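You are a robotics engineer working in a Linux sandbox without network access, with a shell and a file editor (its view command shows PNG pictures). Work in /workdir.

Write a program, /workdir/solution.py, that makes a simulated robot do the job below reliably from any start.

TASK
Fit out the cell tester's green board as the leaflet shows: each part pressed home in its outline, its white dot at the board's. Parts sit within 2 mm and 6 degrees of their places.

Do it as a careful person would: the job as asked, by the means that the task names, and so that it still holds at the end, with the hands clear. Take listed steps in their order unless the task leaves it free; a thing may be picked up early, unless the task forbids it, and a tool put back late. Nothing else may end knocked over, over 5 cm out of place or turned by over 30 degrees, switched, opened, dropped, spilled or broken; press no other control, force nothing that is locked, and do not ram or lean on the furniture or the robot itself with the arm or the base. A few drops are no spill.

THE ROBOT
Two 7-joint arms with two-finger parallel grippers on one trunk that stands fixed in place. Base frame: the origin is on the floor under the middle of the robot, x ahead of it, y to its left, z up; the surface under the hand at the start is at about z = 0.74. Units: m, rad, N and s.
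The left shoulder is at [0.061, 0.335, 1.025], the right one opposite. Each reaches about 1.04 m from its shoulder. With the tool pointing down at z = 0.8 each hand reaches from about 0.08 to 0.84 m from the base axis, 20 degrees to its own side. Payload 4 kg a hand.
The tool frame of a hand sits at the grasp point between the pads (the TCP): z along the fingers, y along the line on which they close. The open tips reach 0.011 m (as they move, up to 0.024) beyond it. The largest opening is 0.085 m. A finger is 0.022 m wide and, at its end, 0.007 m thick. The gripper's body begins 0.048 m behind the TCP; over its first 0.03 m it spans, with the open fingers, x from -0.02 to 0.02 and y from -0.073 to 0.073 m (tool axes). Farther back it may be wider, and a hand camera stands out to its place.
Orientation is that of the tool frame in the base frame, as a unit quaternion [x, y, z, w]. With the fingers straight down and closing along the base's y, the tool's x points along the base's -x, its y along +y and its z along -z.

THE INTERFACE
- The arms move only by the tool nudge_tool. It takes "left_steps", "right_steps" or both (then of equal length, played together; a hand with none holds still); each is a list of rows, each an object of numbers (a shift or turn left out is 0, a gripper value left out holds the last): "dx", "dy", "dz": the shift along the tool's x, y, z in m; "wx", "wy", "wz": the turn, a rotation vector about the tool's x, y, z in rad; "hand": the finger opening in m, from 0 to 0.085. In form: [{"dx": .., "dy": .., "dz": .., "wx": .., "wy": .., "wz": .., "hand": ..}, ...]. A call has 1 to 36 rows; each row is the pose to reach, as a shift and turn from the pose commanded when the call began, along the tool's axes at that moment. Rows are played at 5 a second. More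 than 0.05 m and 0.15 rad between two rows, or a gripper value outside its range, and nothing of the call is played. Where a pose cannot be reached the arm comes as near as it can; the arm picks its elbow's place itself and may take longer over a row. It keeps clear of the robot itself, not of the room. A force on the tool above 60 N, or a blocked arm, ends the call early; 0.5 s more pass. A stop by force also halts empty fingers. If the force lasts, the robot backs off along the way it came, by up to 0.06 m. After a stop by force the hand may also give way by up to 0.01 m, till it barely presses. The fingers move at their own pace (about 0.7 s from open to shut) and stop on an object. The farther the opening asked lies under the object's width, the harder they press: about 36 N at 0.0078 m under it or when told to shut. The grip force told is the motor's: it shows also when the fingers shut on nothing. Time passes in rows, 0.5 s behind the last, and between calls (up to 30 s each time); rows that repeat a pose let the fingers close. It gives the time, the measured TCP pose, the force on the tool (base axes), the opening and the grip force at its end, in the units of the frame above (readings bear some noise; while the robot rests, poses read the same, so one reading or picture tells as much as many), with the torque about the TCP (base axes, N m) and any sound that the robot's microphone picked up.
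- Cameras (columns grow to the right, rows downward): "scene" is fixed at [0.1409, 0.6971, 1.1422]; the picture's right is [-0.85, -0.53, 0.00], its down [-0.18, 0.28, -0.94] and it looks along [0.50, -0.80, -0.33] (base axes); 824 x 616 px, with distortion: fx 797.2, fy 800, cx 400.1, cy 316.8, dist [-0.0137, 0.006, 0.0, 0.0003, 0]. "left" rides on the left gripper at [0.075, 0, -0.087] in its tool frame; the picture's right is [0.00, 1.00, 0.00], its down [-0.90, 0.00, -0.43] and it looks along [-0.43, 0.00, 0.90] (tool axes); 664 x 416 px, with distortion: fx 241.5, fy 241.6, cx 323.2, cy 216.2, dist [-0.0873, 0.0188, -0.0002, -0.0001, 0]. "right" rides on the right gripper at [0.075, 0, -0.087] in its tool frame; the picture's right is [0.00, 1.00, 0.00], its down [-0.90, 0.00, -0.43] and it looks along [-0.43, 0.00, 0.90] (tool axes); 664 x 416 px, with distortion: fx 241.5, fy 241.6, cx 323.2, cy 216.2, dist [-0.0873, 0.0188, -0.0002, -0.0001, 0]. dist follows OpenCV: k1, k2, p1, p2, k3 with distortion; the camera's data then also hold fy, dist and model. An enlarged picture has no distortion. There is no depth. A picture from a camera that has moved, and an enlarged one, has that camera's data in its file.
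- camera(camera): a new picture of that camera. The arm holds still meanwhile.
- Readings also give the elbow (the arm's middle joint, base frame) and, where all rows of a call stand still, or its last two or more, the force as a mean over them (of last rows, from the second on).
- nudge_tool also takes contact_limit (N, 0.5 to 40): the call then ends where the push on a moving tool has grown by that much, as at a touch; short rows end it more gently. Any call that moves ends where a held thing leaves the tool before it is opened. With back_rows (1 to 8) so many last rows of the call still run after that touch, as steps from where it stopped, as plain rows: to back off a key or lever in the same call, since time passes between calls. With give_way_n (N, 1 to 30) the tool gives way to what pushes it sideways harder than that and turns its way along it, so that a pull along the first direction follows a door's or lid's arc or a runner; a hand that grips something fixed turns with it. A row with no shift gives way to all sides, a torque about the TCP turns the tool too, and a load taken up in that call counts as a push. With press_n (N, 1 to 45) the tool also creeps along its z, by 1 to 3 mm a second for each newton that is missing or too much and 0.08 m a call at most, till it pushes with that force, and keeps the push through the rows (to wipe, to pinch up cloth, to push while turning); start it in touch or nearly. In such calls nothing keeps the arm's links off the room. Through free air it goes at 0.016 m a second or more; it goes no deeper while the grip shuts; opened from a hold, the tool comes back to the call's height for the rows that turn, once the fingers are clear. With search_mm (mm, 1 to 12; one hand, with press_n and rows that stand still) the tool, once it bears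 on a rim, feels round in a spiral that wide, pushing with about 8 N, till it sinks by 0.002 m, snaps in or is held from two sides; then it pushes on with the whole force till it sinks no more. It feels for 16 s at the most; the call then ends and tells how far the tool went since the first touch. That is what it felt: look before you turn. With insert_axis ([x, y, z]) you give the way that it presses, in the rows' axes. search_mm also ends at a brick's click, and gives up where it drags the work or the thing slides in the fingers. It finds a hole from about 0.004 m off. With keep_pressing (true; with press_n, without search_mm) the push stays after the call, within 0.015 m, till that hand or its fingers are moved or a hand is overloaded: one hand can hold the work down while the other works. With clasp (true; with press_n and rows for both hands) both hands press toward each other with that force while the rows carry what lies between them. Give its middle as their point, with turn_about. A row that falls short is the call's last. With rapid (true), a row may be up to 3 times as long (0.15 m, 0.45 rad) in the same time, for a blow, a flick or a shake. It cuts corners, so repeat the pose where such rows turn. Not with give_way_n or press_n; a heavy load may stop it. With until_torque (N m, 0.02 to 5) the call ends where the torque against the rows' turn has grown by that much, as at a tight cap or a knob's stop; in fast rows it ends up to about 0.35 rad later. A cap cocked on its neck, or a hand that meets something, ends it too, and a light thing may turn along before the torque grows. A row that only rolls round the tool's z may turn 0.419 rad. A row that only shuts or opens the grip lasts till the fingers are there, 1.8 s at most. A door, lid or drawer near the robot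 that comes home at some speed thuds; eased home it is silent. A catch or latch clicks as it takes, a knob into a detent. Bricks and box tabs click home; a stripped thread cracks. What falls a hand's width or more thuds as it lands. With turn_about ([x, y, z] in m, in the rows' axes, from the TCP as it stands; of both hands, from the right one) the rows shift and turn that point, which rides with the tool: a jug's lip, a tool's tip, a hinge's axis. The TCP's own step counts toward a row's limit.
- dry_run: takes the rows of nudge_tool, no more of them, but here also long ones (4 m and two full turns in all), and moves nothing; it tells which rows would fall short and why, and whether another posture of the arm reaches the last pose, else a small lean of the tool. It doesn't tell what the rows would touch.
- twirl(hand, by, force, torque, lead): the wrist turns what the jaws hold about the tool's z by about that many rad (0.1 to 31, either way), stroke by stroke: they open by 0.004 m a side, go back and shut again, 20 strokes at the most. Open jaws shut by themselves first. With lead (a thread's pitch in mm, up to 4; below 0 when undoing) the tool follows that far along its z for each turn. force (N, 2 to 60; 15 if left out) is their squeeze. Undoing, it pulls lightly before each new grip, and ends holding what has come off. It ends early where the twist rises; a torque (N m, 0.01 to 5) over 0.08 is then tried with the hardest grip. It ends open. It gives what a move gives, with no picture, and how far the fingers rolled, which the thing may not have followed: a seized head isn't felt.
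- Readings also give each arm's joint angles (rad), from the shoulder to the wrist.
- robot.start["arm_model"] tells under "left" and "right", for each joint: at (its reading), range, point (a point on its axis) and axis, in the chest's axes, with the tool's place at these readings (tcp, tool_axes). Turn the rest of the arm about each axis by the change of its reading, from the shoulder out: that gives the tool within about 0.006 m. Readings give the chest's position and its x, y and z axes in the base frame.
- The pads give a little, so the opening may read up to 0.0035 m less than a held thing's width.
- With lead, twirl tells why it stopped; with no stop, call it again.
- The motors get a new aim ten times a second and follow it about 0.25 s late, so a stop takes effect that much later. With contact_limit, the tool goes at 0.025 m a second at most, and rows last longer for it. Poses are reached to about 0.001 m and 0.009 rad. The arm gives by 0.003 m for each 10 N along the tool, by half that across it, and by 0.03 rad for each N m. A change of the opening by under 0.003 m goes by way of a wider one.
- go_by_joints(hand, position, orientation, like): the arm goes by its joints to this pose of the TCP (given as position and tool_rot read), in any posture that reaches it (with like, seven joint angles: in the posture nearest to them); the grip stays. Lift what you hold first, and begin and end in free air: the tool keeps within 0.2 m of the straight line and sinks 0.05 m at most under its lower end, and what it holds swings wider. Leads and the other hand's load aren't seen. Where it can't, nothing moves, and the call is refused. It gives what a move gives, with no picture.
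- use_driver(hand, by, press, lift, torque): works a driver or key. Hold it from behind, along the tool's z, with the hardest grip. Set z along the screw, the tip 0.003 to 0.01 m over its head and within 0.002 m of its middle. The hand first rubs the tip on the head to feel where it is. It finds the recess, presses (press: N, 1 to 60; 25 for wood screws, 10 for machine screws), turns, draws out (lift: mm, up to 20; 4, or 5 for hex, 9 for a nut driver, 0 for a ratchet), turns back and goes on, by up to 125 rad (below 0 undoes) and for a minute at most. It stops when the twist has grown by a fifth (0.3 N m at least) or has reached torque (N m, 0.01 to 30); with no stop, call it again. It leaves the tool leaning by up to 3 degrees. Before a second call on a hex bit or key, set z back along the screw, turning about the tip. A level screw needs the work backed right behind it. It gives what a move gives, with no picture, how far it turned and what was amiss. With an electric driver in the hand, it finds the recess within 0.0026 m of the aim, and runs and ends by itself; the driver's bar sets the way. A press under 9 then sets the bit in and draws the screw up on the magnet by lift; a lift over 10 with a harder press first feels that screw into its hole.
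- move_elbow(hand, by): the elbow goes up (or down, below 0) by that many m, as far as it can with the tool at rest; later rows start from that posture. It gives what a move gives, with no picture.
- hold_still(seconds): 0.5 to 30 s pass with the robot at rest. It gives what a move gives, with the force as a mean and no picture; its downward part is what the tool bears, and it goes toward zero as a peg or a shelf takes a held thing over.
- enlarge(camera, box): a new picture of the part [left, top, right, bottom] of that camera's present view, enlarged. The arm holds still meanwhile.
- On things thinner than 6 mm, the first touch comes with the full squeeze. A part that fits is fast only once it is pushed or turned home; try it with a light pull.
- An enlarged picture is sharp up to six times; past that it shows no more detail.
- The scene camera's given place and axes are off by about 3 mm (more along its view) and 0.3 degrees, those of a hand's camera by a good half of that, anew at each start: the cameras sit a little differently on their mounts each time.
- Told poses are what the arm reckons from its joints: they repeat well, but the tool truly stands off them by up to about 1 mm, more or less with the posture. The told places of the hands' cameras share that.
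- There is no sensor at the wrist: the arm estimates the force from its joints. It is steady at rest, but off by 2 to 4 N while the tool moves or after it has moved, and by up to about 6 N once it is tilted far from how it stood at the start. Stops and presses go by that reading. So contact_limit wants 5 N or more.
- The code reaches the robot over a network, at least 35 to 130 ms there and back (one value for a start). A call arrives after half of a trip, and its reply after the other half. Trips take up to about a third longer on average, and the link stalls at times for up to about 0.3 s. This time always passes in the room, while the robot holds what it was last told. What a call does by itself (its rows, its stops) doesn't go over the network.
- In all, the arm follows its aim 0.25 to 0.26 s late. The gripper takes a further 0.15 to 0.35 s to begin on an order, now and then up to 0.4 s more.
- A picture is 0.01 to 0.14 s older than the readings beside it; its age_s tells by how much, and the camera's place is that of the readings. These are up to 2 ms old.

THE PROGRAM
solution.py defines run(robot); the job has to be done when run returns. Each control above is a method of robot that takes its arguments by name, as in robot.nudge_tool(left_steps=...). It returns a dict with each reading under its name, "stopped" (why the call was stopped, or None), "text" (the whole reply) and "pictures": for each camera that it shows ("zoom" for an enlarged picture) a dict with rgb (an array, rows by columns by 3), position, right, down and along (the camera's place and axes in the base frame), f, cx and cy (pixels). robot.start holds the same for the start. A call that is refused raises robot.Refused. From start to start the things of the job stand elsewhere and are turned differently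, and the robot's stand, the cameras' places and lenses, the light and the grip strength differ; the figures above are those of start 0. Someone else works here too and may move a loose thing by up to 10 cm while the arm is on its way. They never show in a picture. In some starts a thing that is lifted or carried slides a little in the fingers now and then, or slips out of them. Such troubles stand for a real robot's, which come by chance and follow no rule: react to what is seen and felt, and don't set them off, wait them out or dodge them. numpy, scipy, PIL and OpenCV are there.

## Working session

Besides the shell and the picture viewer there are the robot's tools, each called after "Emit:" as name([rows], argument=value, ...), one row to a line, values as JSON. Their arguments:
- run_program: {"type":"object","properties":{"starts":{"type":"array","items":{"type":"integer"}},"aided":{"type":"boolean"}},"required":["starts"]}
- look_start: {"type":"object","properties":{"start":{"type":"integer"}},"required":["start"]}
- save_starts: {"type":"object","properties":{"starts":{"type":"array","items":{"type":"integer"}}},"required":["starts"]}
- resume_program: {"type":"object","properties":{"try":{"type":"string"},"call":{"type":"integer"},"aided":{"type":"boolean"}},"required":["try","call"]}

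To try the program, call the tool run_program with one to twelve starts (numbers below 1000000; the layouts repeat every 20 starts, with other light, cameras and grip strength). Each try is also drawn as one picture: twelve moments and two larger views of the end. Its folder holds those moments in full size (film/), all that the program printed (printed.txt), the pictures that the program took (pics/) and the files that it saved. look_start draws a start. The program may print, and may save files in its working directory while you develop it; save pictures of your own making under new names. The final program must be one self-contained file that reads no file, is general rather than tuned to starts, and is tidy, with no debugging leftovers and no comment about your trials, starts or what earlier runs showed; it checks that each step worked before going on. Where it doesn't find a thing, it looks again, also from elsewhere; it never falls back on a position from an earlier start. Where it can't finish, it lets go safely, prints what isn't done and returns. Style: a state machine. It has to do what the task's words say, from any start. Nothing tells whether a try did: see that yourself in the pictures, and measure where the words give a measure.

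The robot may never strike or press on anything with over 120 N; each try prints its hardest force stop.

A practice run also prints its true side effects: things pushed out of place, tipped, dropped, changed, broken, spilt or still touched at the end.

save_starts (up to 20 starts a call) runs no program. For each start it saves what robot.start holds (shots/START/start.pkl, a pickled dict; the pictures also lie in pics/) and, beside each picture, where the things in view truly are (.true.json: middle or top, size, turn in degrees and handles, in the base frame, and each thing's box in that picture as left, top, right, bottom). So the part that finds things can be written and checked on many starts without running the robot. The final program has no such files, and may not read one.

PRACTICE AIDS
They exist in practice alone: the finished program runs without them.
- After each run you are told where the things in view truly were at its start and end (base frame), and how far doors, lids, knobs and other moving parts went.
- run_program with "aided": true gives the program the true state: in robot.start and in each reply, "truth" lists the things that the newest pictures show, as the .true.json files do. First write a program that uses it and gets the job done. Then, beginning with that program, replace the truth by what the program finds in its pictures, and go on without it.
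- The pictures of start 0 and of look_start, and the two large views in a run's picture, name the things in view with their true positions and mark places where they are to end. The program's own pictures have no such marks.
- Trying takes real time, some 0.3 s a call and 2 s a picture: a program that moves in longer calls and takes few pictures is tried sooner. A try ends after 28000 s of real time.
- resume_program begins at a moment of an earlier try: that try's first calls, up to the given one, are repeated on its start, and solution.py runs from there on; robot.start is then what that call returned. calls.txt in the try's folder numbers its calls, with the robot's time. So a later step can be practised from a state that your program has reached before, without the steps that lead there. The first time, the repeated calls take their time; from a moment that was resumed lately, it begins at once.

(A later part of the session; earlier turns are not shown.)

```bash
cd /workdir && wc -l src/*.py dev/*.py && cat src/00_head.py src/10_geometry.py src/20_shape.py
```

```text
    12 src/00_head.py
   142 src/10_geometry.py
   147 src/20_shape.py
   134 src/30_kit.py
   185 src/40_view.py
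   166 src/45_search.py
   147 src/47_spot.py
   238 src/50_arm.py
    84 src/60_world.py
   249 src/70_plan.py
    83 dev/base.py
    18 dev/data.py
    33 dev/e1.py
    38 dev/e2.py
    41 dev/e3.py
    22 dev/e4.py
    40 dev/e5.py
    49 dev/lib.py
    26 dev/m1.py
    50 dev/m2.py
    24 dev/m3.py
    59 dev/m4.py
    13 dev/m5.py
    18 dev/m6.py
    12 dev/mont.py
    36 dev/t1.py
    24 dev/t2.py
    19 dev/t3.py
    38 dev/t4.py
    30 dev/t5.py
    19 dev/t6.py
    28 dev/t7.py
    29 dev/t8.py
    12 dev/u.py
  2265 total
"""Fits out the cell tester's green board."""

import collections
import functools
import itertools
import math

import cv2
import numpy as np
from scipy import sparse
from scipy.spatial.transform import Rotation

# ---------------------------------------------------------------- geometry

MM = 0.001
DEG = math.pi / 180
EX, EY, EZ = np.eye(3)


def unit(v):
    v = np.asarray(v, float)
    return v / np.maximum(np.linalg.norm(v, axis=-1, keepdims=True), 1e-12)


def turn(vector):
    return Rotation.from_rotvec(vector).as_matrix()


def turn_vector(matrix):
    return Rotation.from_matrix(matrix).as_rotvec()


def frame(rotation=None, position=(0, 0, 0)):
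    pose = np.eye(4)
    if rotation is not None:
        pose[:3, :3] = rotation
    pose[:3, 3] = position
    return pose


def inverse(pose):
    return np.linalg.inv(pose)


def apply(pose, points):
    return np.asarray(points, float) @ pose[:3, :3].T + pose[:3, 3]


def shifted(pose, by):
    return frame(pose[:3, :3], pose[:3, 3] + by)


def turned(pose, vector, about):
    rotation = turn(vector)
    return frame(rotation, about - rotation @ about) @ pose


def swing(a, b):
    """The shortest turn that takes direction a to direction b, as a rotation vector."""
    axis = np.cross(a, b)
    sine = np.linalg.norm(axis)
    if sine < 1e-9:
        return np.zeros(3) if a @ b > 0 else math.pi * unit(np.cross(a, [0.3, 0.5, 0.8]))
    return axis / sine * math.atan2(sine, a @ b)


def gap(a, b):
    """Distance and angle between two poses."""
    return np.linalg.norm(a[:3, 3] - b[:3, 3]), np.linalg.norm(turn_vector(a[:3, :3].T @ b[:3, :3]))


class Boxes:
    """A set of oriented boxes."""

    def __init__(self, poses=(), halves=()):
        self.poses = np.reshape(poses, (-1, 4, 4)).astype(float)
        self.halves = np.reshape(halves, (-1, 3)).astype(float)

    @staticmethod
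    def between(*corner_pairs):
        """Boxes along the axes, from pairs of opposite corners in mm."""
        pairs = np.array(corner_pairs, float) * MM
        return Boxes([frame(None, p.mean(0)) for p in pairs], abs(pairs[:, 1] - pairs[:, 0]) / 2)

    def __len__(self):
        return len(self.halves)

    def __add__(self, other):
        return Boxes(np.concatenate([self.poses, other.poses]), np.concatenate([self.halves, other.halves]))

    def __getitem__(self, chosen):
        return Boxes(self.poses[chosen], self.halves[chosen])

    def at(self, poses):
        """The set moved to a pose, or repeated at each of several."""
        poses = np.reshape(poses, (-1, 1, 4, 4))
        return Boxes(poses @ self.poses, np.tile(self.halves, (len(poses), 1)))

    def grown(self, by):
        return Boxes(self.poses, np.maximum(self.halves + by, 1e-5))

    def corners(self):
        signs = np.array(list(itertools.product((-1, 1), repeat=3)))
        local = signs * self.halves[:, None]
        return local @ self.poses[:, :3, :3].transpose(0, 2, 1) + self.poses[:, None, :3, 3]

    def distances(self, points):
        """Distance of each point to each box."""
        local = (np.reshape(points, (1, -1, 3)) - self.poses[:, None, :3, 3]) @ self.poses[:, :3, :3]
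        return np.linalg.norm(np.maximum(abs(local) - self.halves[:, None], 0), axis=-1).T

    def near(self, point, radius):
        return self[self.distances(point)[0] < radius] if len(self) else self

    def hide(self, points, eye):
        """Tells for each point whether a box lies between it and the eye."""
        if not len(self) or not len(points):
            return np.zeros(len(points), bool)
        axes, centres = self.poses[:, :3, :3], self.poses[:, None, :3, 3]
        start = (points[None] - centres) @ axes
        ray = (eye - centres) @ axes - start
        ray[abs(ray) < 1e-12] = 1e-12
        middle, reach = -start / ray, self.halves[:, None] / abs(ray)
        enter, leave = (middle - reach).max(2), (middle + reach).min(2)
        return ((enter < leave) & (leave > 0) & (enter < 1)).any(0)

    def clearances(self, other, enough):
        """For each box, a lower bound of its distance to another set; below 0 where they overlap."""
        least = np.full(len(self), float(enough))
        if not len(self) or not len(other):
            return least
        near = other.distances(self.poses[:, :3, 3]) < (np.linalg.norm(self.halves, axis=1) + enough)[:, None]
        near &= (self.distances(other.poses[:, :3, 3]) < (np.linalg.norm(other.halves, axis=1) + enough)[:, None]).T
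        i, j = np.nonzero(near)
        a, b = self.poses[i, :3, :3].transpose(0, 2, 1), other.poses[j, :3, :3].transpose(0, 2, 1)
        crossed = np.cross(a[:, :, None], b[:, None] + 1e-5).reshape(-1, 9, 3)
        axes = np.concatenate([a, b, unit(crossed)], 1)
        apart = abs(axes @ (other.poses[j, :3, 3] - self.poses[i, :3, 3])[..., None])
        apart -= abs(axes @ a.transpose(0, 2, 1)) @ self.halves[i][..., None]
        apart -= abs(axes @ b.transpose(0, 2, 1)) @ other.halves[j][..., None]
        np.minimum.at(least, i, apart[..., 0].max(1))
        return least

    def room(self, poses, other, enough=0.01):
        """For each of several poses, how far this set stays there from another."""
        poses = np.reshape(poses, (-1, 4, 4))
        found = [self.at(poses[k:k + 200]).clearances(other, enough).reshape(-1, len(self)).min(1)
                 for k in range(0, len(poses), 200)]
        return np.concatenate(found) if found else np.zeros(0)

    def lowest(self, pose):
        return self.at(pose).corners()[..., 2].min()


# ---------------------------------------------------------------- models of things

LINE = 2


class Shape:
    """What a thing looks like: points on its edges and on its faces, and the boxes that fill it.

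    It is built in mm. An edge row holds the point, its tangent, the normals of the two faces that
    meet there, the radius of the rounding, the side (for the outline of a round body), the contrast
    (+1 for a light mark, -1 for a dark one, LINE for a thin light line, 0 for an edge), and whether
    it is a fine detail, which repeats too closely to guide a rough fit.
    """

    def __init__(self, step=1.0):
        self.step = step
        self.edges = np.zeros((0, 16))
        self.skin = np.zeros((0, 7))
        self.colours = np.zeros(0, "U8")
        self.solid = Boxes()
        self.blades = Boxes()

    def add_edge(self, points, tangent, a, b, radius=0.0, side=0, contrast=0, fine=False):
        columns = [np.broadcast_to(c, points.shape) for c in (points * MM, tangent, a, b)]
        columns.append(np.tile((radius * MM, side, contrast, fine), (len(points), 1)))
        self.edges = np.vstack([self.edges, np.hstack(columns)])

    def add_skin(self, points, normal, colour, area):
        rows = np.hstack([points * MM, np.broadcast_to(normal, points.shape), np.full((len(points), 1), area / len(points))])
        self.skin = np.vstack([self.skin, rows])
        self.colours = np.concatenate([self.colours, [colour] * len(rows)])

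    def ticks(self, length, step=None):
        count = max(1, round(length / (step or self.step) + 0.0137))
        return (np.arange(count) + 0.5) / count

    def along(self, start, end):
        start, end = np.array(start, float), np.array(end, float)
        return start + self.ticks(np.linalg.norm(end - start))[:, None] * (end - start)

    def patch(self, centre, u, v):
        a, b = np.meshgrid(*[2 * self.ticks(2 * np.linalg.norm(w), 1.3 * self.step) - 1 for w in (u, v)])
        return centre + a.reshape(-1, 1) * u + b.reshape(-1, 1) * v

    def box(self, centre, size, colour, radius=0.0, foot=True):
        """A box on its foot's middle; without foot, the edges round its foot are left out."""
        half = np.array(size, float) / 2
        centre = np.array(centre, float) + half[2] * EZ
        core = half - radius
        for k in range(3):
            t, a, b = np.roll(np.eye(3), -k, 0)
            for sa, sb in itertools.product((-1, 1), repeat=2):
                if foot or min(sa * a[2], sb * b[2]) >= 0:
                    middle = centre + (sa * a + sb * b) * core
                    self.add_edge(self.along(middle - t * core, middle + t * core), t, sa * a, sb * b, radius)
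            for sign in (-1, 1):
                self.add_skin(self.patch(centre + sign * t * half, a * core, b * core), sign * t, colour,
                              4 * (a @ half) * (b @ half))
        self.solid += Boxes(frame(None, centre * MM), half * MM)
        return self

    def ring(self, radius):
        angles = 2 * math.pi * self.ticks(max(2 * math.pi * radius, 8 * self.step))
        return np.stack([np.cos(angles), np.sin(angles), 0 * angles], 1)

    def drum(self, foot, diameter, height, colour, radius=0.0):
        foot, r = np.array(foot, float), diameter / 2
        out = self.ring(r)
        for z, sign in ((radius, -1), (height - radius, 1)):
            self.add_edge(foot + z * EZ + (r - radius) * out, np.cross(EZ, out), sign * EZ, out, radius)
            face = self.patch(np.zeros(3), r * EX, r * EY)
            face = face[np.linalg.norm(face, axis=1) < 0.9 * r]
            self.add_skin(foot + (z + sign * radius) * EZ + face, sign * EZ, colour, math.pi * r * r)
        for side in (-1, 1):
            self.add_edge(self.along(foot + radius * EZ, foot + (height - radius) * EZ), EZ, EX, EX, r, side)
        levels = self.ticks(height, 1.5 * self.step) * height
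        for z in levels:
            self.add_skin(foot + z * EZ + r * out, out, colour, math.pi * diameter * height / len(levels))
        half = np.array([r * math.cos(math.pi / 12), r * math.sin(math.pi / 12), height / 2]) * MM
        for k in range(6):
            self.solid += Boxes(frame(turn(EZ * k * math.pi / 6), (foot + height / 2 * EZ) * MM), half)
        return self

    def pins(self, count, y, length=6.0):
        for x in (np.arange(count) - (count - 1) / 2) * 2.54:
            line = self.along((x, y, -length), (x, y, 0))
            for side in (-1, 1):
                self.add_edge(line, EZ, EX, EX, 0.38, side, fine=True)
                self.add_edge(np.array([[x, y, -length]]), EX, -EZ, side * EY, fine=True)
            for normal in (EX, -EX, EY, -EY):
                self.add_skin(line[::2], normal, "gold", 0.7 * length)
        self.blades += Boxes.between(((-1.27 * count + 0.6, y - 0.7, -length), (1.27 * count - 0.6, y + 0.7, 0)))
        return self

    def unpaint(self, centre, reach):
        kept = (abs(self.skin[:, :3] / MM - centre) > reach).any(1)
        self.skin, self.colours = self.skin[kept], self.colours[kept]

    def dot(self, centre, diameter, colour="white", sign=1):
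        """A round mark on a face that looks up, or down for sign -1."""
        centre, out = np.array(centre, float), self.ring(diameter / 2)
        self.add_edge(centre + diameter / 2 * out, np.cross(sign * EZ, out), sign * EZ, sign * EZ,
                      contrast=-1 if colour == "black" else 1, fine=diameter < 2)
        self.unpaint(centre, (diameter / 2 + 0.2, diameter / 2 + 0.2, 0.1))
        self.add_skin(centre + diameter / 5 * out, sign * EZ, colour, diameter ** 2)
        return self

    def panel(self, centre, u, v, contrast, colour=None, corner=0.0):
        """A rectangular mark with the half sides u and v; it looks along u x v."""
        centre, u, v = (np.array(w, float) for w in (centre, u, v))
        normal = unit(np.cross(u, v))
        for a, b in ((u, v), (v, -u), (-u, -v), (-v, u)):
            reach = b - corner * unit(b)
            self.add_edge(self.along(centre + a - reach, centre + a + reach), unit(b), normal, normal, contrast=contrast)
        if colour:
            self.unpaint(centre, abs(u) + abs(v) + 0.2)
            self.add_skin(self.patch(centre, 0.8 * u, 0.8 * v), normal, colour, 4 * np.linalg.norm(np.cross(u, v)))
        return self

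    def outline(self, eye):
        """The edge points that face an eye: their rows, places, and the directions across them."""
        points, tangents, a, b = (self.edges[:, k:k + 3] for k in (0, 3, 6, 9))
        radius, side, contrast = self.edges[:, 12:15].T
        ray = unit(eye - points)
        faces_a, faces_b = (a * ray).sum(1), (b * ray).sum(1)
        across = unit(np.cross(tangents, ray))
        rim = (faces_a > 0) != (faces_b > 0)
        across *= np.where(side != 0, side, np.where(rim, np.sign((across * (a + b)).sum(1)), 1))[:, None]
        rim |= side != 0
        points = points + radius[:, None] * np.where(rim[:, None], across, unit(a + b))
        seen = rim | (np.minimum(faces_a, faces_b) > np.where(contrast != 0, 0.2, 0.08))
        seen &= abs((tangents * ray).sum(1)) < 0.97
        rows = np.flatnonzero(seen)
        lift = 0.1 * MM + 0.5 * np.minimum(radius[rows], MM)[:, None]
        outward = np.where(rim[:, None], across, unit(a + b))[rows]
        rows = rows[~self.solid.hide(points[rows] + lift * outward + 0.3 * MM * ray[rows], eye)]
        return rows, points[rows], across[rows], rim[rows]

    def surface(self, eye):
        """The face points that an eye sees, with their colours and the areas that they show it, in mm2."""
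        points, normals = self.skin[:, :3], self.skin[:, 3:6]
        facing = (normals * unit(eye - points)).sum(1)
        rows = np.flatnonzero(facing > 0.05)
        rows = rows[~self.solid.hide(points[rows] + 0.15 * MM * normals[rows], eye)]
        return points[rows], self.colours[rows], facing[rows] * self.skin[rows, 6]
```

```bash
cd /workdir && cat src/30_kit.py src/40_view.py
```

```text
class Kind:
    """A kind of part. Its origin is the middle of the face that seats, its pins point along -z.

    grips lists, for each way of pinching it, the closing axis (0 for x, 1 for y, None for any way
    across a round body), the width, and the face that the pads touch (half length, foot, top).
    """

    def __init__(self, name, colour, shape, grips, rows, symmetry=1, flat=None):
        self.name, self.colour, self.shape, self.grips = name, colour, shape, grips
        self.rows = rows
        self.symmetry = symmetry
        self.rests = [(EZ, 0.0)] if len(rows) != 1 or name == "buzzer" else [(EY, 0.0), (-EY, 0.0)]
        if name in ("relay", "knob", "buzzer"):
            self.rests += [(side, 3.0) for side in (EX, -EX, EY, -EY)]
        self.boxes = shape.solid + shape.blades
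        self.bulk = self.boxes
        self.corners = self.boxes.corners().reshape(-1, 3)
        self.middle = (self.corners.min(0) + self.corners.max(0)) / 2
        self.radius = np.linalg.norm(self.corners - self.middle, axis=1).max()
        self.top = self.corners[:, 2].max()
        self.flat = np.array([0, 0, self.top]) if flat is None else np.array(flat) * MM

    def angle(self, a, b):
        """The angle between two poses, less what the part's symmetry hides."""
        between = a[:3, :3].T @ b[:3, :3]
        across = between[0, 0] + between[1, 1]
        across = {0: 1 + between[2, 2], 1: across, 2: abs(across)}[self.symmetry]
        return math.acos(np.clip((across + between[2, 2] - 1) / 2, -1, 1))


def pin_rows(count, spacing=None):
    return [(count, 0.0)] if spacing is None else [(count, -spacing / 2), (count, spacing / 2)]


def module(name, colour, size, rows, dot, fittings, flat):
    shape, foot, top = Shape().box((0, 0, 2.45), (*size, 1.6), colour), 2.45, 4.05
    for count, y in rows:
        shape.box((0, y, 0), (count * 2.54, 2.5, foot), "black").pins(count, y)
        for x in (np.arange(count) - (count - 1) / 2) * 2.54:
            shape.dot((x, y, top), 1.8)
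    shape.dot((*dot, top), 3.6)
    for x, fitting, tint, radius in fittings:
        shape.box((x, 0, top), fitting, tint, radius, foot=False)
    grips = [(0, size[0], size[1] / 2, foot, top), (1, size[1], size[0] / 2, foot, top)]
    return Kind(name, colour, shape, grips, rows, flat=flat)


def make_kinds():
    card = Shape().box((0, 0, 2.6), (26, 1.6, 19.4), "red", 0.2).box((0, 0, 0), (20.3, 2.5, 2.6), "black").pins(8, 0)
    for side in (-1, 1):
        card.box((5, side * 1.4, 9.5), (7, 1.2, 7), "black", 0.3).box((-7, side * 1.4, 12), (5, 1.2, 6), "brown", 0.3)
    relay = Shape().box((0, 0, 0), (19, 15.55, 15.55), "orange", 0.8).pins(5, -5).pins(5, 5).dot((-6.85, 5, 15.55), 3.5)
    plug = Shape().box((0, 0, 0), (20, 13, 14), "green", 0.9).pins(6, 0).dot((-7.3, 4.1, 14), 3.5)
    for x in (-5, 0, 5):
        plug.panel((x, -6.5, 5.95), 1.67 * EX, 2.03 * EZ, -1, "black").dot((x, -0.95, 14), 3.7, "metal")
    fuse = Shape().box((0, 0, 0), (19, 4.5, 10.2), "yellow", 0.5).box((0, 0, 10), (19, 6, 3), "yellow", 0.5).pins(6, 0)
    buzzer = Shape(0.7).drum((0, 0, 0), 14, 9.3, "black").drum((0, 0, 9.3), 12.8, 0.7, "black")
    buzzer.dot((0, 0, 10), 2.45, "metal").pins(3, 0)
    knob = Shape().drum((0, 0, 0), 19.7, 15, "grey").dot((0, 0, 16), 18, "grey").dot((0, 0, 0), 6.6, "black", -1)
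    knob.solid += Boxes.between(((-6, -6, 15), (6, 6, 15.9)))
    kinds = [
        module("processor", "blue", (52, 27), pin_rows(18, 22.86), (-23.1, 8.1),
               [(8, (18.4, 16, 3), "metal", 0.3), (-23, (6.2, 9, 3.2), "metal", 1.2), (-10, (5, 5, 0.8), "black", 0.2)],
               (3, 0, 7.05)),
        module("radio", "purple", (30, 20), pin_rows(8, 15.24), (-12, 4.5),
               [(10, (3.6, 9.4, 1.9), "metal", 0.9), (1, (5.8, 5.8, 1), "black", 0.2)], (0, 0, 5.5)),
        module("display", "black", (42, 30), pin_rows(7, 25.4), (-18.1, 9.55),
               [(3, (33.7, 21.1, 2.05), "black", 0.3)], (0, 0, 6.1)),
        Kind("card", "red", card, [(0, 26, 0.8, 2.6, 22), (1, 4, 9, 9.5, 18)], pin_rows(8), 2),
        Kind("relay", "orange", relay, [(0, 19, 7, 0.8, 14.7), (1, 15.5, 8.7, 0.8, 14.7)], pin_rows(5, 10)),
        Kind("plug", "green", plug, [(0, 20, 5.6, 0.9, 13.1), (1, 13, 9.1, 0.9, 13.1)], pin_rows(6)),
        Kind("fuse", "yellow", fuse, [(0, 19, 2, 0.5, 12.5), (1, 6, 9, 10.3, 12.7)], pin_rows(6), 2),
        Kind("buzzer", "black", buzzer, [(None, 14, 0.5, 0, 9.3)], pin_rows(3), 2),
        Kind("knob", "grey", knob, [(None, 20, 0.8, 0, 15)], [], 0),
    ]
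    return {kind.name: kind for kind in kinds}


KINDS = make_kinds()

# The leaflet's places in the order of its steps, in mm from the middle of the green board.
# The board's x runs along its title; its white dots lie towards -x and +y, like those of the parts.
LEAFLET = [
    ("processor", -62, -6),
    ("radio", 0, -6), ("display", 66, -6),
    ("card", -90, 46), ("card", -52, 46), ("card", -14, 46), ("card", 24, 46),
    ("relay", 60, 44), ("relay", 94, 44),
    ("plug", -88, -54), ("plug", -48, -54),
    ("knob", 84, -54), ("buzzer", 40, -54), ("fuse", -4, -54),
]
OUTLINES = {"processor": (52, 27), "radio": (30, 20), "display": (42, 30), "card": (26, 7), "relay": (19, 15.5),
            "plug": (20, 13), "knob": (20, 20), "buzzer": (14, 14), "fuse": (19, 7)}
SOCKET_HEIGHT = 8.0
SHAFT_TOP = 16.4
BOARD_HEIGHT = 21.6 * MM
TRAY_HEIGHT = 6 * MM
TRAY_SPOTS = [(-66, 58), (8, 58), (72, 58), (-66, 0), (8, 0), (-40, -52), (48, -52)]
TRAY_KINDS = [["processor", "relay", "card", "card", "plug", "fuse", "buzzer"],
              ["display", "radio", "relay", "card", "card", "plug", "knob"]]


def add_sockets(shape, kind, x, y, colour):
    for count, offset in kind.rows:
        shape.box((x, y + offset, 0), (count * 2.54 + 3, 5.3, SOCKET_HEIGHT), colour)
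        shape.panel((x, y + offset, SOCKET_HEIGHT), (count * 1.27 + 0.5) * EX, 1.7 * EY, 0)


def make_board():
    board = Shape(1.5).panel((0, 0, 0), 109.8 * EX, 74.9 * EY, 0)
    for name, x, y in LEAFLET:
        width, depth = OUTLINES[name]
        board.panel((x, y, 0), (width / 2 + 1.82) * EX, (depth / 2 + 1.82) * EY, LINE, corner=1.5)
        if KINDS[name].symmetry == 1:
            board.dot((x - width / 2 - 2.05, y + depth / 2 + 5.05, 0), 4.45)
        add_sockets(board, KINDS[name], x, y, "black")
        if name == "knob":
            board.box((x, y, 0), (11.8, 11.8, 7), "metal").drum((x, y, 7), 5.9, SHAFT_TOP - 7.8, "metal")
    board.solid += Boxes.between(((-110, -75, -1.6), (110, 75, -0.05)), ((-118, -83, -21.6), (118, 83, -9.6)))
    return board


def make_tray(names):
    tray = Shape(2.0).box((0, 0, -6), (220, 190, 6), "grey", 0.5)
    for name, (x, y) in zip(names, TRAY_SPOTS):
        add_sockets(tray, KINDS[name], x, y, "pink")
        if name == "knob":
            tray.drum((x, y, 0), 5.5, 7, "pink")
    return tray


BOARD = make_board()
TRAYS = [make_tray(names) for names in TRAY_KINDS]


# ---------------------------------------------------------------- pictures and pose fitting

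# Hue and its tolerance in degrees, and the least saturation, once the colour cast is taken out.
PAINTS = {"red": (3, 7, 0.42), "orange": (21, 7.5, 0.5), "yellow": (47, 9, 0.62), "green": (108, 28, 0.27),
          "board": (135, 30, 0.22), "blue": (218, 16, 0.28), "purple": (266, 18, 0.2), "pink": (351, 8, 0.25)}


def ramp(values, middle, half_width):
    return np.clip(0.5 + (values - middle) / (2 * half_width), 0, 1)


def colour_gain(views):
    """The gain for each colour channel that makes the greys of these pictures neutral."""
    colours = np.concatenate([cv2.blur(view.rgb, (4, 4))[::4, ::4].reshape(-1, 3) for view in views]).astype(float)
    colours = colours[(colours.min(1) > 40) & (colours.max(1) < 245)]
    casts, cast = np.log(colours / colours[:, 1:2]), np.array([0.04, 0, -0.04])
    for radius in (0.18, 0.12, 0.08, 0.06):
        grey = np.linalg.norm(casts - cast, axis=1) < radius
        cast = np.median(casts[grey], 0) if grey.any() else cast
    return np.exp(-cast)


class View:
    """A picture without distortion, where it was taken from, and the boxes that may hide things in it."""

    def __init__(self, picture, mount=None, cover=None, gain=1.0):
        axes = np.stack([picture["right"], picture["down"], picture["along"]], 1)
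        u, _, v = np.linalg.svd(axes)
        self.pose = frame(u @ v, picture["position"]) @ (np.eye(4) if mount is None else mount)
        self.f, self.centre = picture["f"], np.array([picture["cx"], picture["cy"]])
        self.rgb = np.asarray(picture["rgb"], np.uint8)
        self.cover = Boxes() if cover is None else cover
        self.gain = gain
        self._slopes, self._tints = {}, {}

    @property
    def eye(self):
        return self.pose[:3, 3]

    def project(self, points):
        local = apply(inverse(self.pose), points)
        depth = np.maximum(local[..., 2], 1e-4)
        return self.centre + self.f * local[..., :2] / depth[..., None], depth

    def rays(self, pixels):
        flat = (np.asarray(pixels, float) - self.centre) / self.f
        return np.concatenate([flat, np.ones_like(flat[..., :1])], -1) @ self.pose[:3, :3].T

    def on_level(self, pixels, z):
        rays = self.rays(pixels)
        return self.eye + rays * (z - self.eye[2]) / np.minimum(rays[..., 2:], -1e-3)

    def inside(self, pixels, margin=3):
        return ((pixels > margin) & (pixels < np.array(self.rgb.shape[1::-1]) - 1 - margin)).all(-1)

    def slopes(self, blur):
        """Colour slopes along columns and rows, and the brightness that they are measured against."""
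        if blur not in self._slopes:
            smooth = cv2.GaussianBlur(self.rgb.astype(np.float32), (0, 0), blur)
            scale = math.hypot(blur, 1.0) / 8
            self._slopes[blur] = (cv2.Sobel(smooth, -1, 1, 0, scale=scale), cv2.Sobel(smooth, -1, 0, 1, scale=scale),
                                  cv2.GaussianBlur(smooth.max(2), (0, 0), 2 + blur) + 25)
        return self._slopes[blur]

    def likeness(self, colour):
        """For each pixel, how much it looks like a colour (0 to 1)."""
        if colour not in self._tints:
            smooth = cv2.GaussianBlur(self.rgb.astype(np.float32), (0, 0), 0.8)
            if colour == "orange":
                smooth[..., 0] *= 1 + 0.15 * ramp(smooth[..., 0], 246, 5)
            hue, saturation, value = cv2.split(cv2.cvtColor(smooth * np.float32(self.gain), cv2.COLOR_RGB2HSV))
            if colour in PAINTS:
                middle, tolerance, least = PAINTS[colour]
                found = ramp(-abs((hue - middle + 180) % 360 - 180), -tolerance, 3)
                found = found * ramp(saturation, least, 0.07) * ramp(value, 22, 8)
            elif colour == "black":
                found = ramp(-value / np.percentile(value[::4, ::4], 70), -0.52, 0.15) * ramp(-saturation * value, -30, 10)
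            elif colour == "white":
                found = ramp(value / np.percentile(value[::4, ::4], 50), 0.75, 0.2) * ramp(-saturation, -0.33, 0.1)
            elif colour in ("grey", "metal"):
                found = ramp(-saturation, -0.36, 0.1)
            else:
                found = ramp(-abs(hue - 40), -22, 6) * ramp(saturation * value, 14, 6)
            self._tints[colour] = found.astype(np.float32)
        return self._tints[colour]


def sample(image, pixels):
    grid = np.asarray(pixels, np.float32)
    flat = grid.ndim == 2
    found = cv2.remap(image, grid[:, None] if flat else grid, None, cv2.INTER_LINEAR, borderMode=cv2.BORDER_REPLICATE)
    return found[:, 0] if flat else found


def match_edges(shape, pose, view, reach, others=None):
    """Looks across each visible edge of the model for an edge in the picture.

    Gives the model's rows, their places, the directions in which the picture measures them,
    how far off the found edges lie in those directions, and how clear they are (0 to 1).
    """
    rows, points, across, _ = shape.outline(apply(inverse(pose), view.eye))
    points, across = apply(pose, points), across @ pose[:3, :3].T
    pixels, depth = view.project(points)
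    kept = view.inside(pixels) & ((shape.edges[rows, 15] == 0) | (reach < 1.1 * MM))
    kept[kept] = ~(view.cover if others is None else view.cover + others).hide(points[kept], view.eye)
    rows, points, across, pixels, depth = (a[kept] for a in (rows, points, across, pixels, depth))
    if not len(rows):
        return rows, points, points, depth, depth
    tangent = unit(view.project(points + 1e-4 * shape.edges[rows, 3:6] @ pose[:3, :3].T)[0] - pixels)
    normal = tangent[:, ::-1] * (1, -1)
    normal *= np.sign(((view.project(points + 1e-4 * across)[0] - pixels) * normal).sum(1))[:, None]

    size = depth / view.f
    span = max(2.5, reach / np.median(size))
    steps = np.linspace(-span, span, 2 * min(12, math.ceil(span / 0.7)) + 1)
    by_column, by_row, level = view.slopes(1.0 if span < 10 else 2.0)
    grid = pixels[:, None] + steps[:, None] * normal[:, None]
    du, dv = sample(by_column, grid), sample(by_row, grid)
    slope = du * normal[:, None, :1] + dv * normal[:, None, 1:]
    aslant = np.linalg.norm(du * tangent[:, None, :1] + dv * tangent[:, None, 1:], axis=2)
    contrast = shape.edges[rows, 14:15]
    height = np.where(contrast != 0, np.maximum(-contrast * slope.sum(2), 0) / math.sqrt(3), np.linalg.norm(slope, axis=2))
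    line = contrast[:, 0] == LINE
    height[line] = np.maximum(-np.gradient(slope[line].sum(2), steps, axis=1), 0)
    strength = np.maximum(height - aslant, 0) / sample(level, grid)
    clarity = strength ** 2 / (strength ** 2 + 0.035 ** 2)
    peak = np.zeros(height.shape, bool)
    peak[:, 1:-1] = (height[:, 1:-1] > height[:, :-2]) & (height[:, 1:-1] >= height[:, 2:])
    merit = peak * clarity * np.exp(-(steps / span) ** 2)
    n, k = np.arange(len(rows)), np.clip(merit.argmax(1), 1, len(steps) - 2)
    before, top, after = height[n, k - 1], height[n, k], height[n, k + 1]
    fine = np.clip(0.5 * (after - before) / np.maximum(2 * top - before - after, 1e-6), -0.5, 0.5)
    offset = (steps[k] + fine * (steps[1] - steps[0])) * size
    flat = (pixels - view.centre) / view.f
    direction = np.column_stack([normal, -(normal * flat).sum(1)]) @ view.pose[:3, :3].T
    return rows, points, direction, offset, (peak * clarity)[n, k]


def stiffness(shift, tilt, axes=None):
    """How firmly a prior holds a pose, from its spreads along and about the given axes."""
    axes = np.eye(3) if axes is None else axes
    matrix = np.zeros((6, 6))
    for k, spread in ((0, shift), (3, tilt)):
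        matrix[k:k + 3, k:k + 3] = axes @ np.diag(1 / (np.ones(3) * spread) ** 2) @ axes.T
    return matrix


EDGE_SPREAD = 0.25 * MM
FREE = stiffness(0.01, 0.3)


def fit(shape, pose, views, reaches=(2.5, 1.5, 1.0, 0.6, 0.4), hold=FREE, prior=None, others=None, about=None):
    """Moves a model till its edges lie on those of the pictures; hold ties it to the prior pose."""
    prior = pose if prior is None else prior
    pivot = np.zeros(3) if about is None else apply(inverse(pose), about)
    for reach in reaches:
        found = [match_edges(shape, pose, view, reach * MM, others) for view in views]
        _, points, direction, offset, clarity = (np.concatenate(column) for column in zip(*found))
        centre = apply(pose, pivot)
        jacobian = np.hstack([direction, np.cross(points - centre, direction)])
        pull = np.concatenate([apply(prior, pivot) - centre, turn_vector(prior[:3, :3] @ pose[:3, :3].T)])
        step = np.zeros(6)
        for scale in (0.6, 0.4, 0.25, 0.2):
            weight = clarity / (1 + ((offset - jacobian @ step) / (scale * reach * MM)) ** 2) / EDGE_SPREAD ** 2
            step = np.linalg.solve(jacobian.T @ (weight[:, None] * jacobian) + hold,
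                                   jacobian.T @ (weight * offset) + hold @ pull)
        pose = shifted(turned(pose, step[3:], centre), step[:3])
    return pose


def crowding(places, size):
    """For each point of a plane, how many share its square of this size."""
    _, square, counts = np.unique(np.round(places / size) @ (1, 1j), return_inverse=True, return_counts=True)
    return counts[square]


def agreement(shape, pose, view, others=None):
    """For each visible edge point, its row, the length of edge that it stands for in mm, and how well
    an edge of the picture lies on it (0 to 1)."""
    rows, points, _, offset, clarity = match_edges(shape, pose, view, 0.5 * MM, others)
    size = view.project(pose[:3, 3])[1] / view.f
    lengths = shape.step / crowding(view.project(points)[0] * size, shape.step * MM)
    return rows, lengths, clarity * np.exp(-0.5 * (offset / math.hypot(0.2 * MM, 0.7 * size)) ** 2)
```

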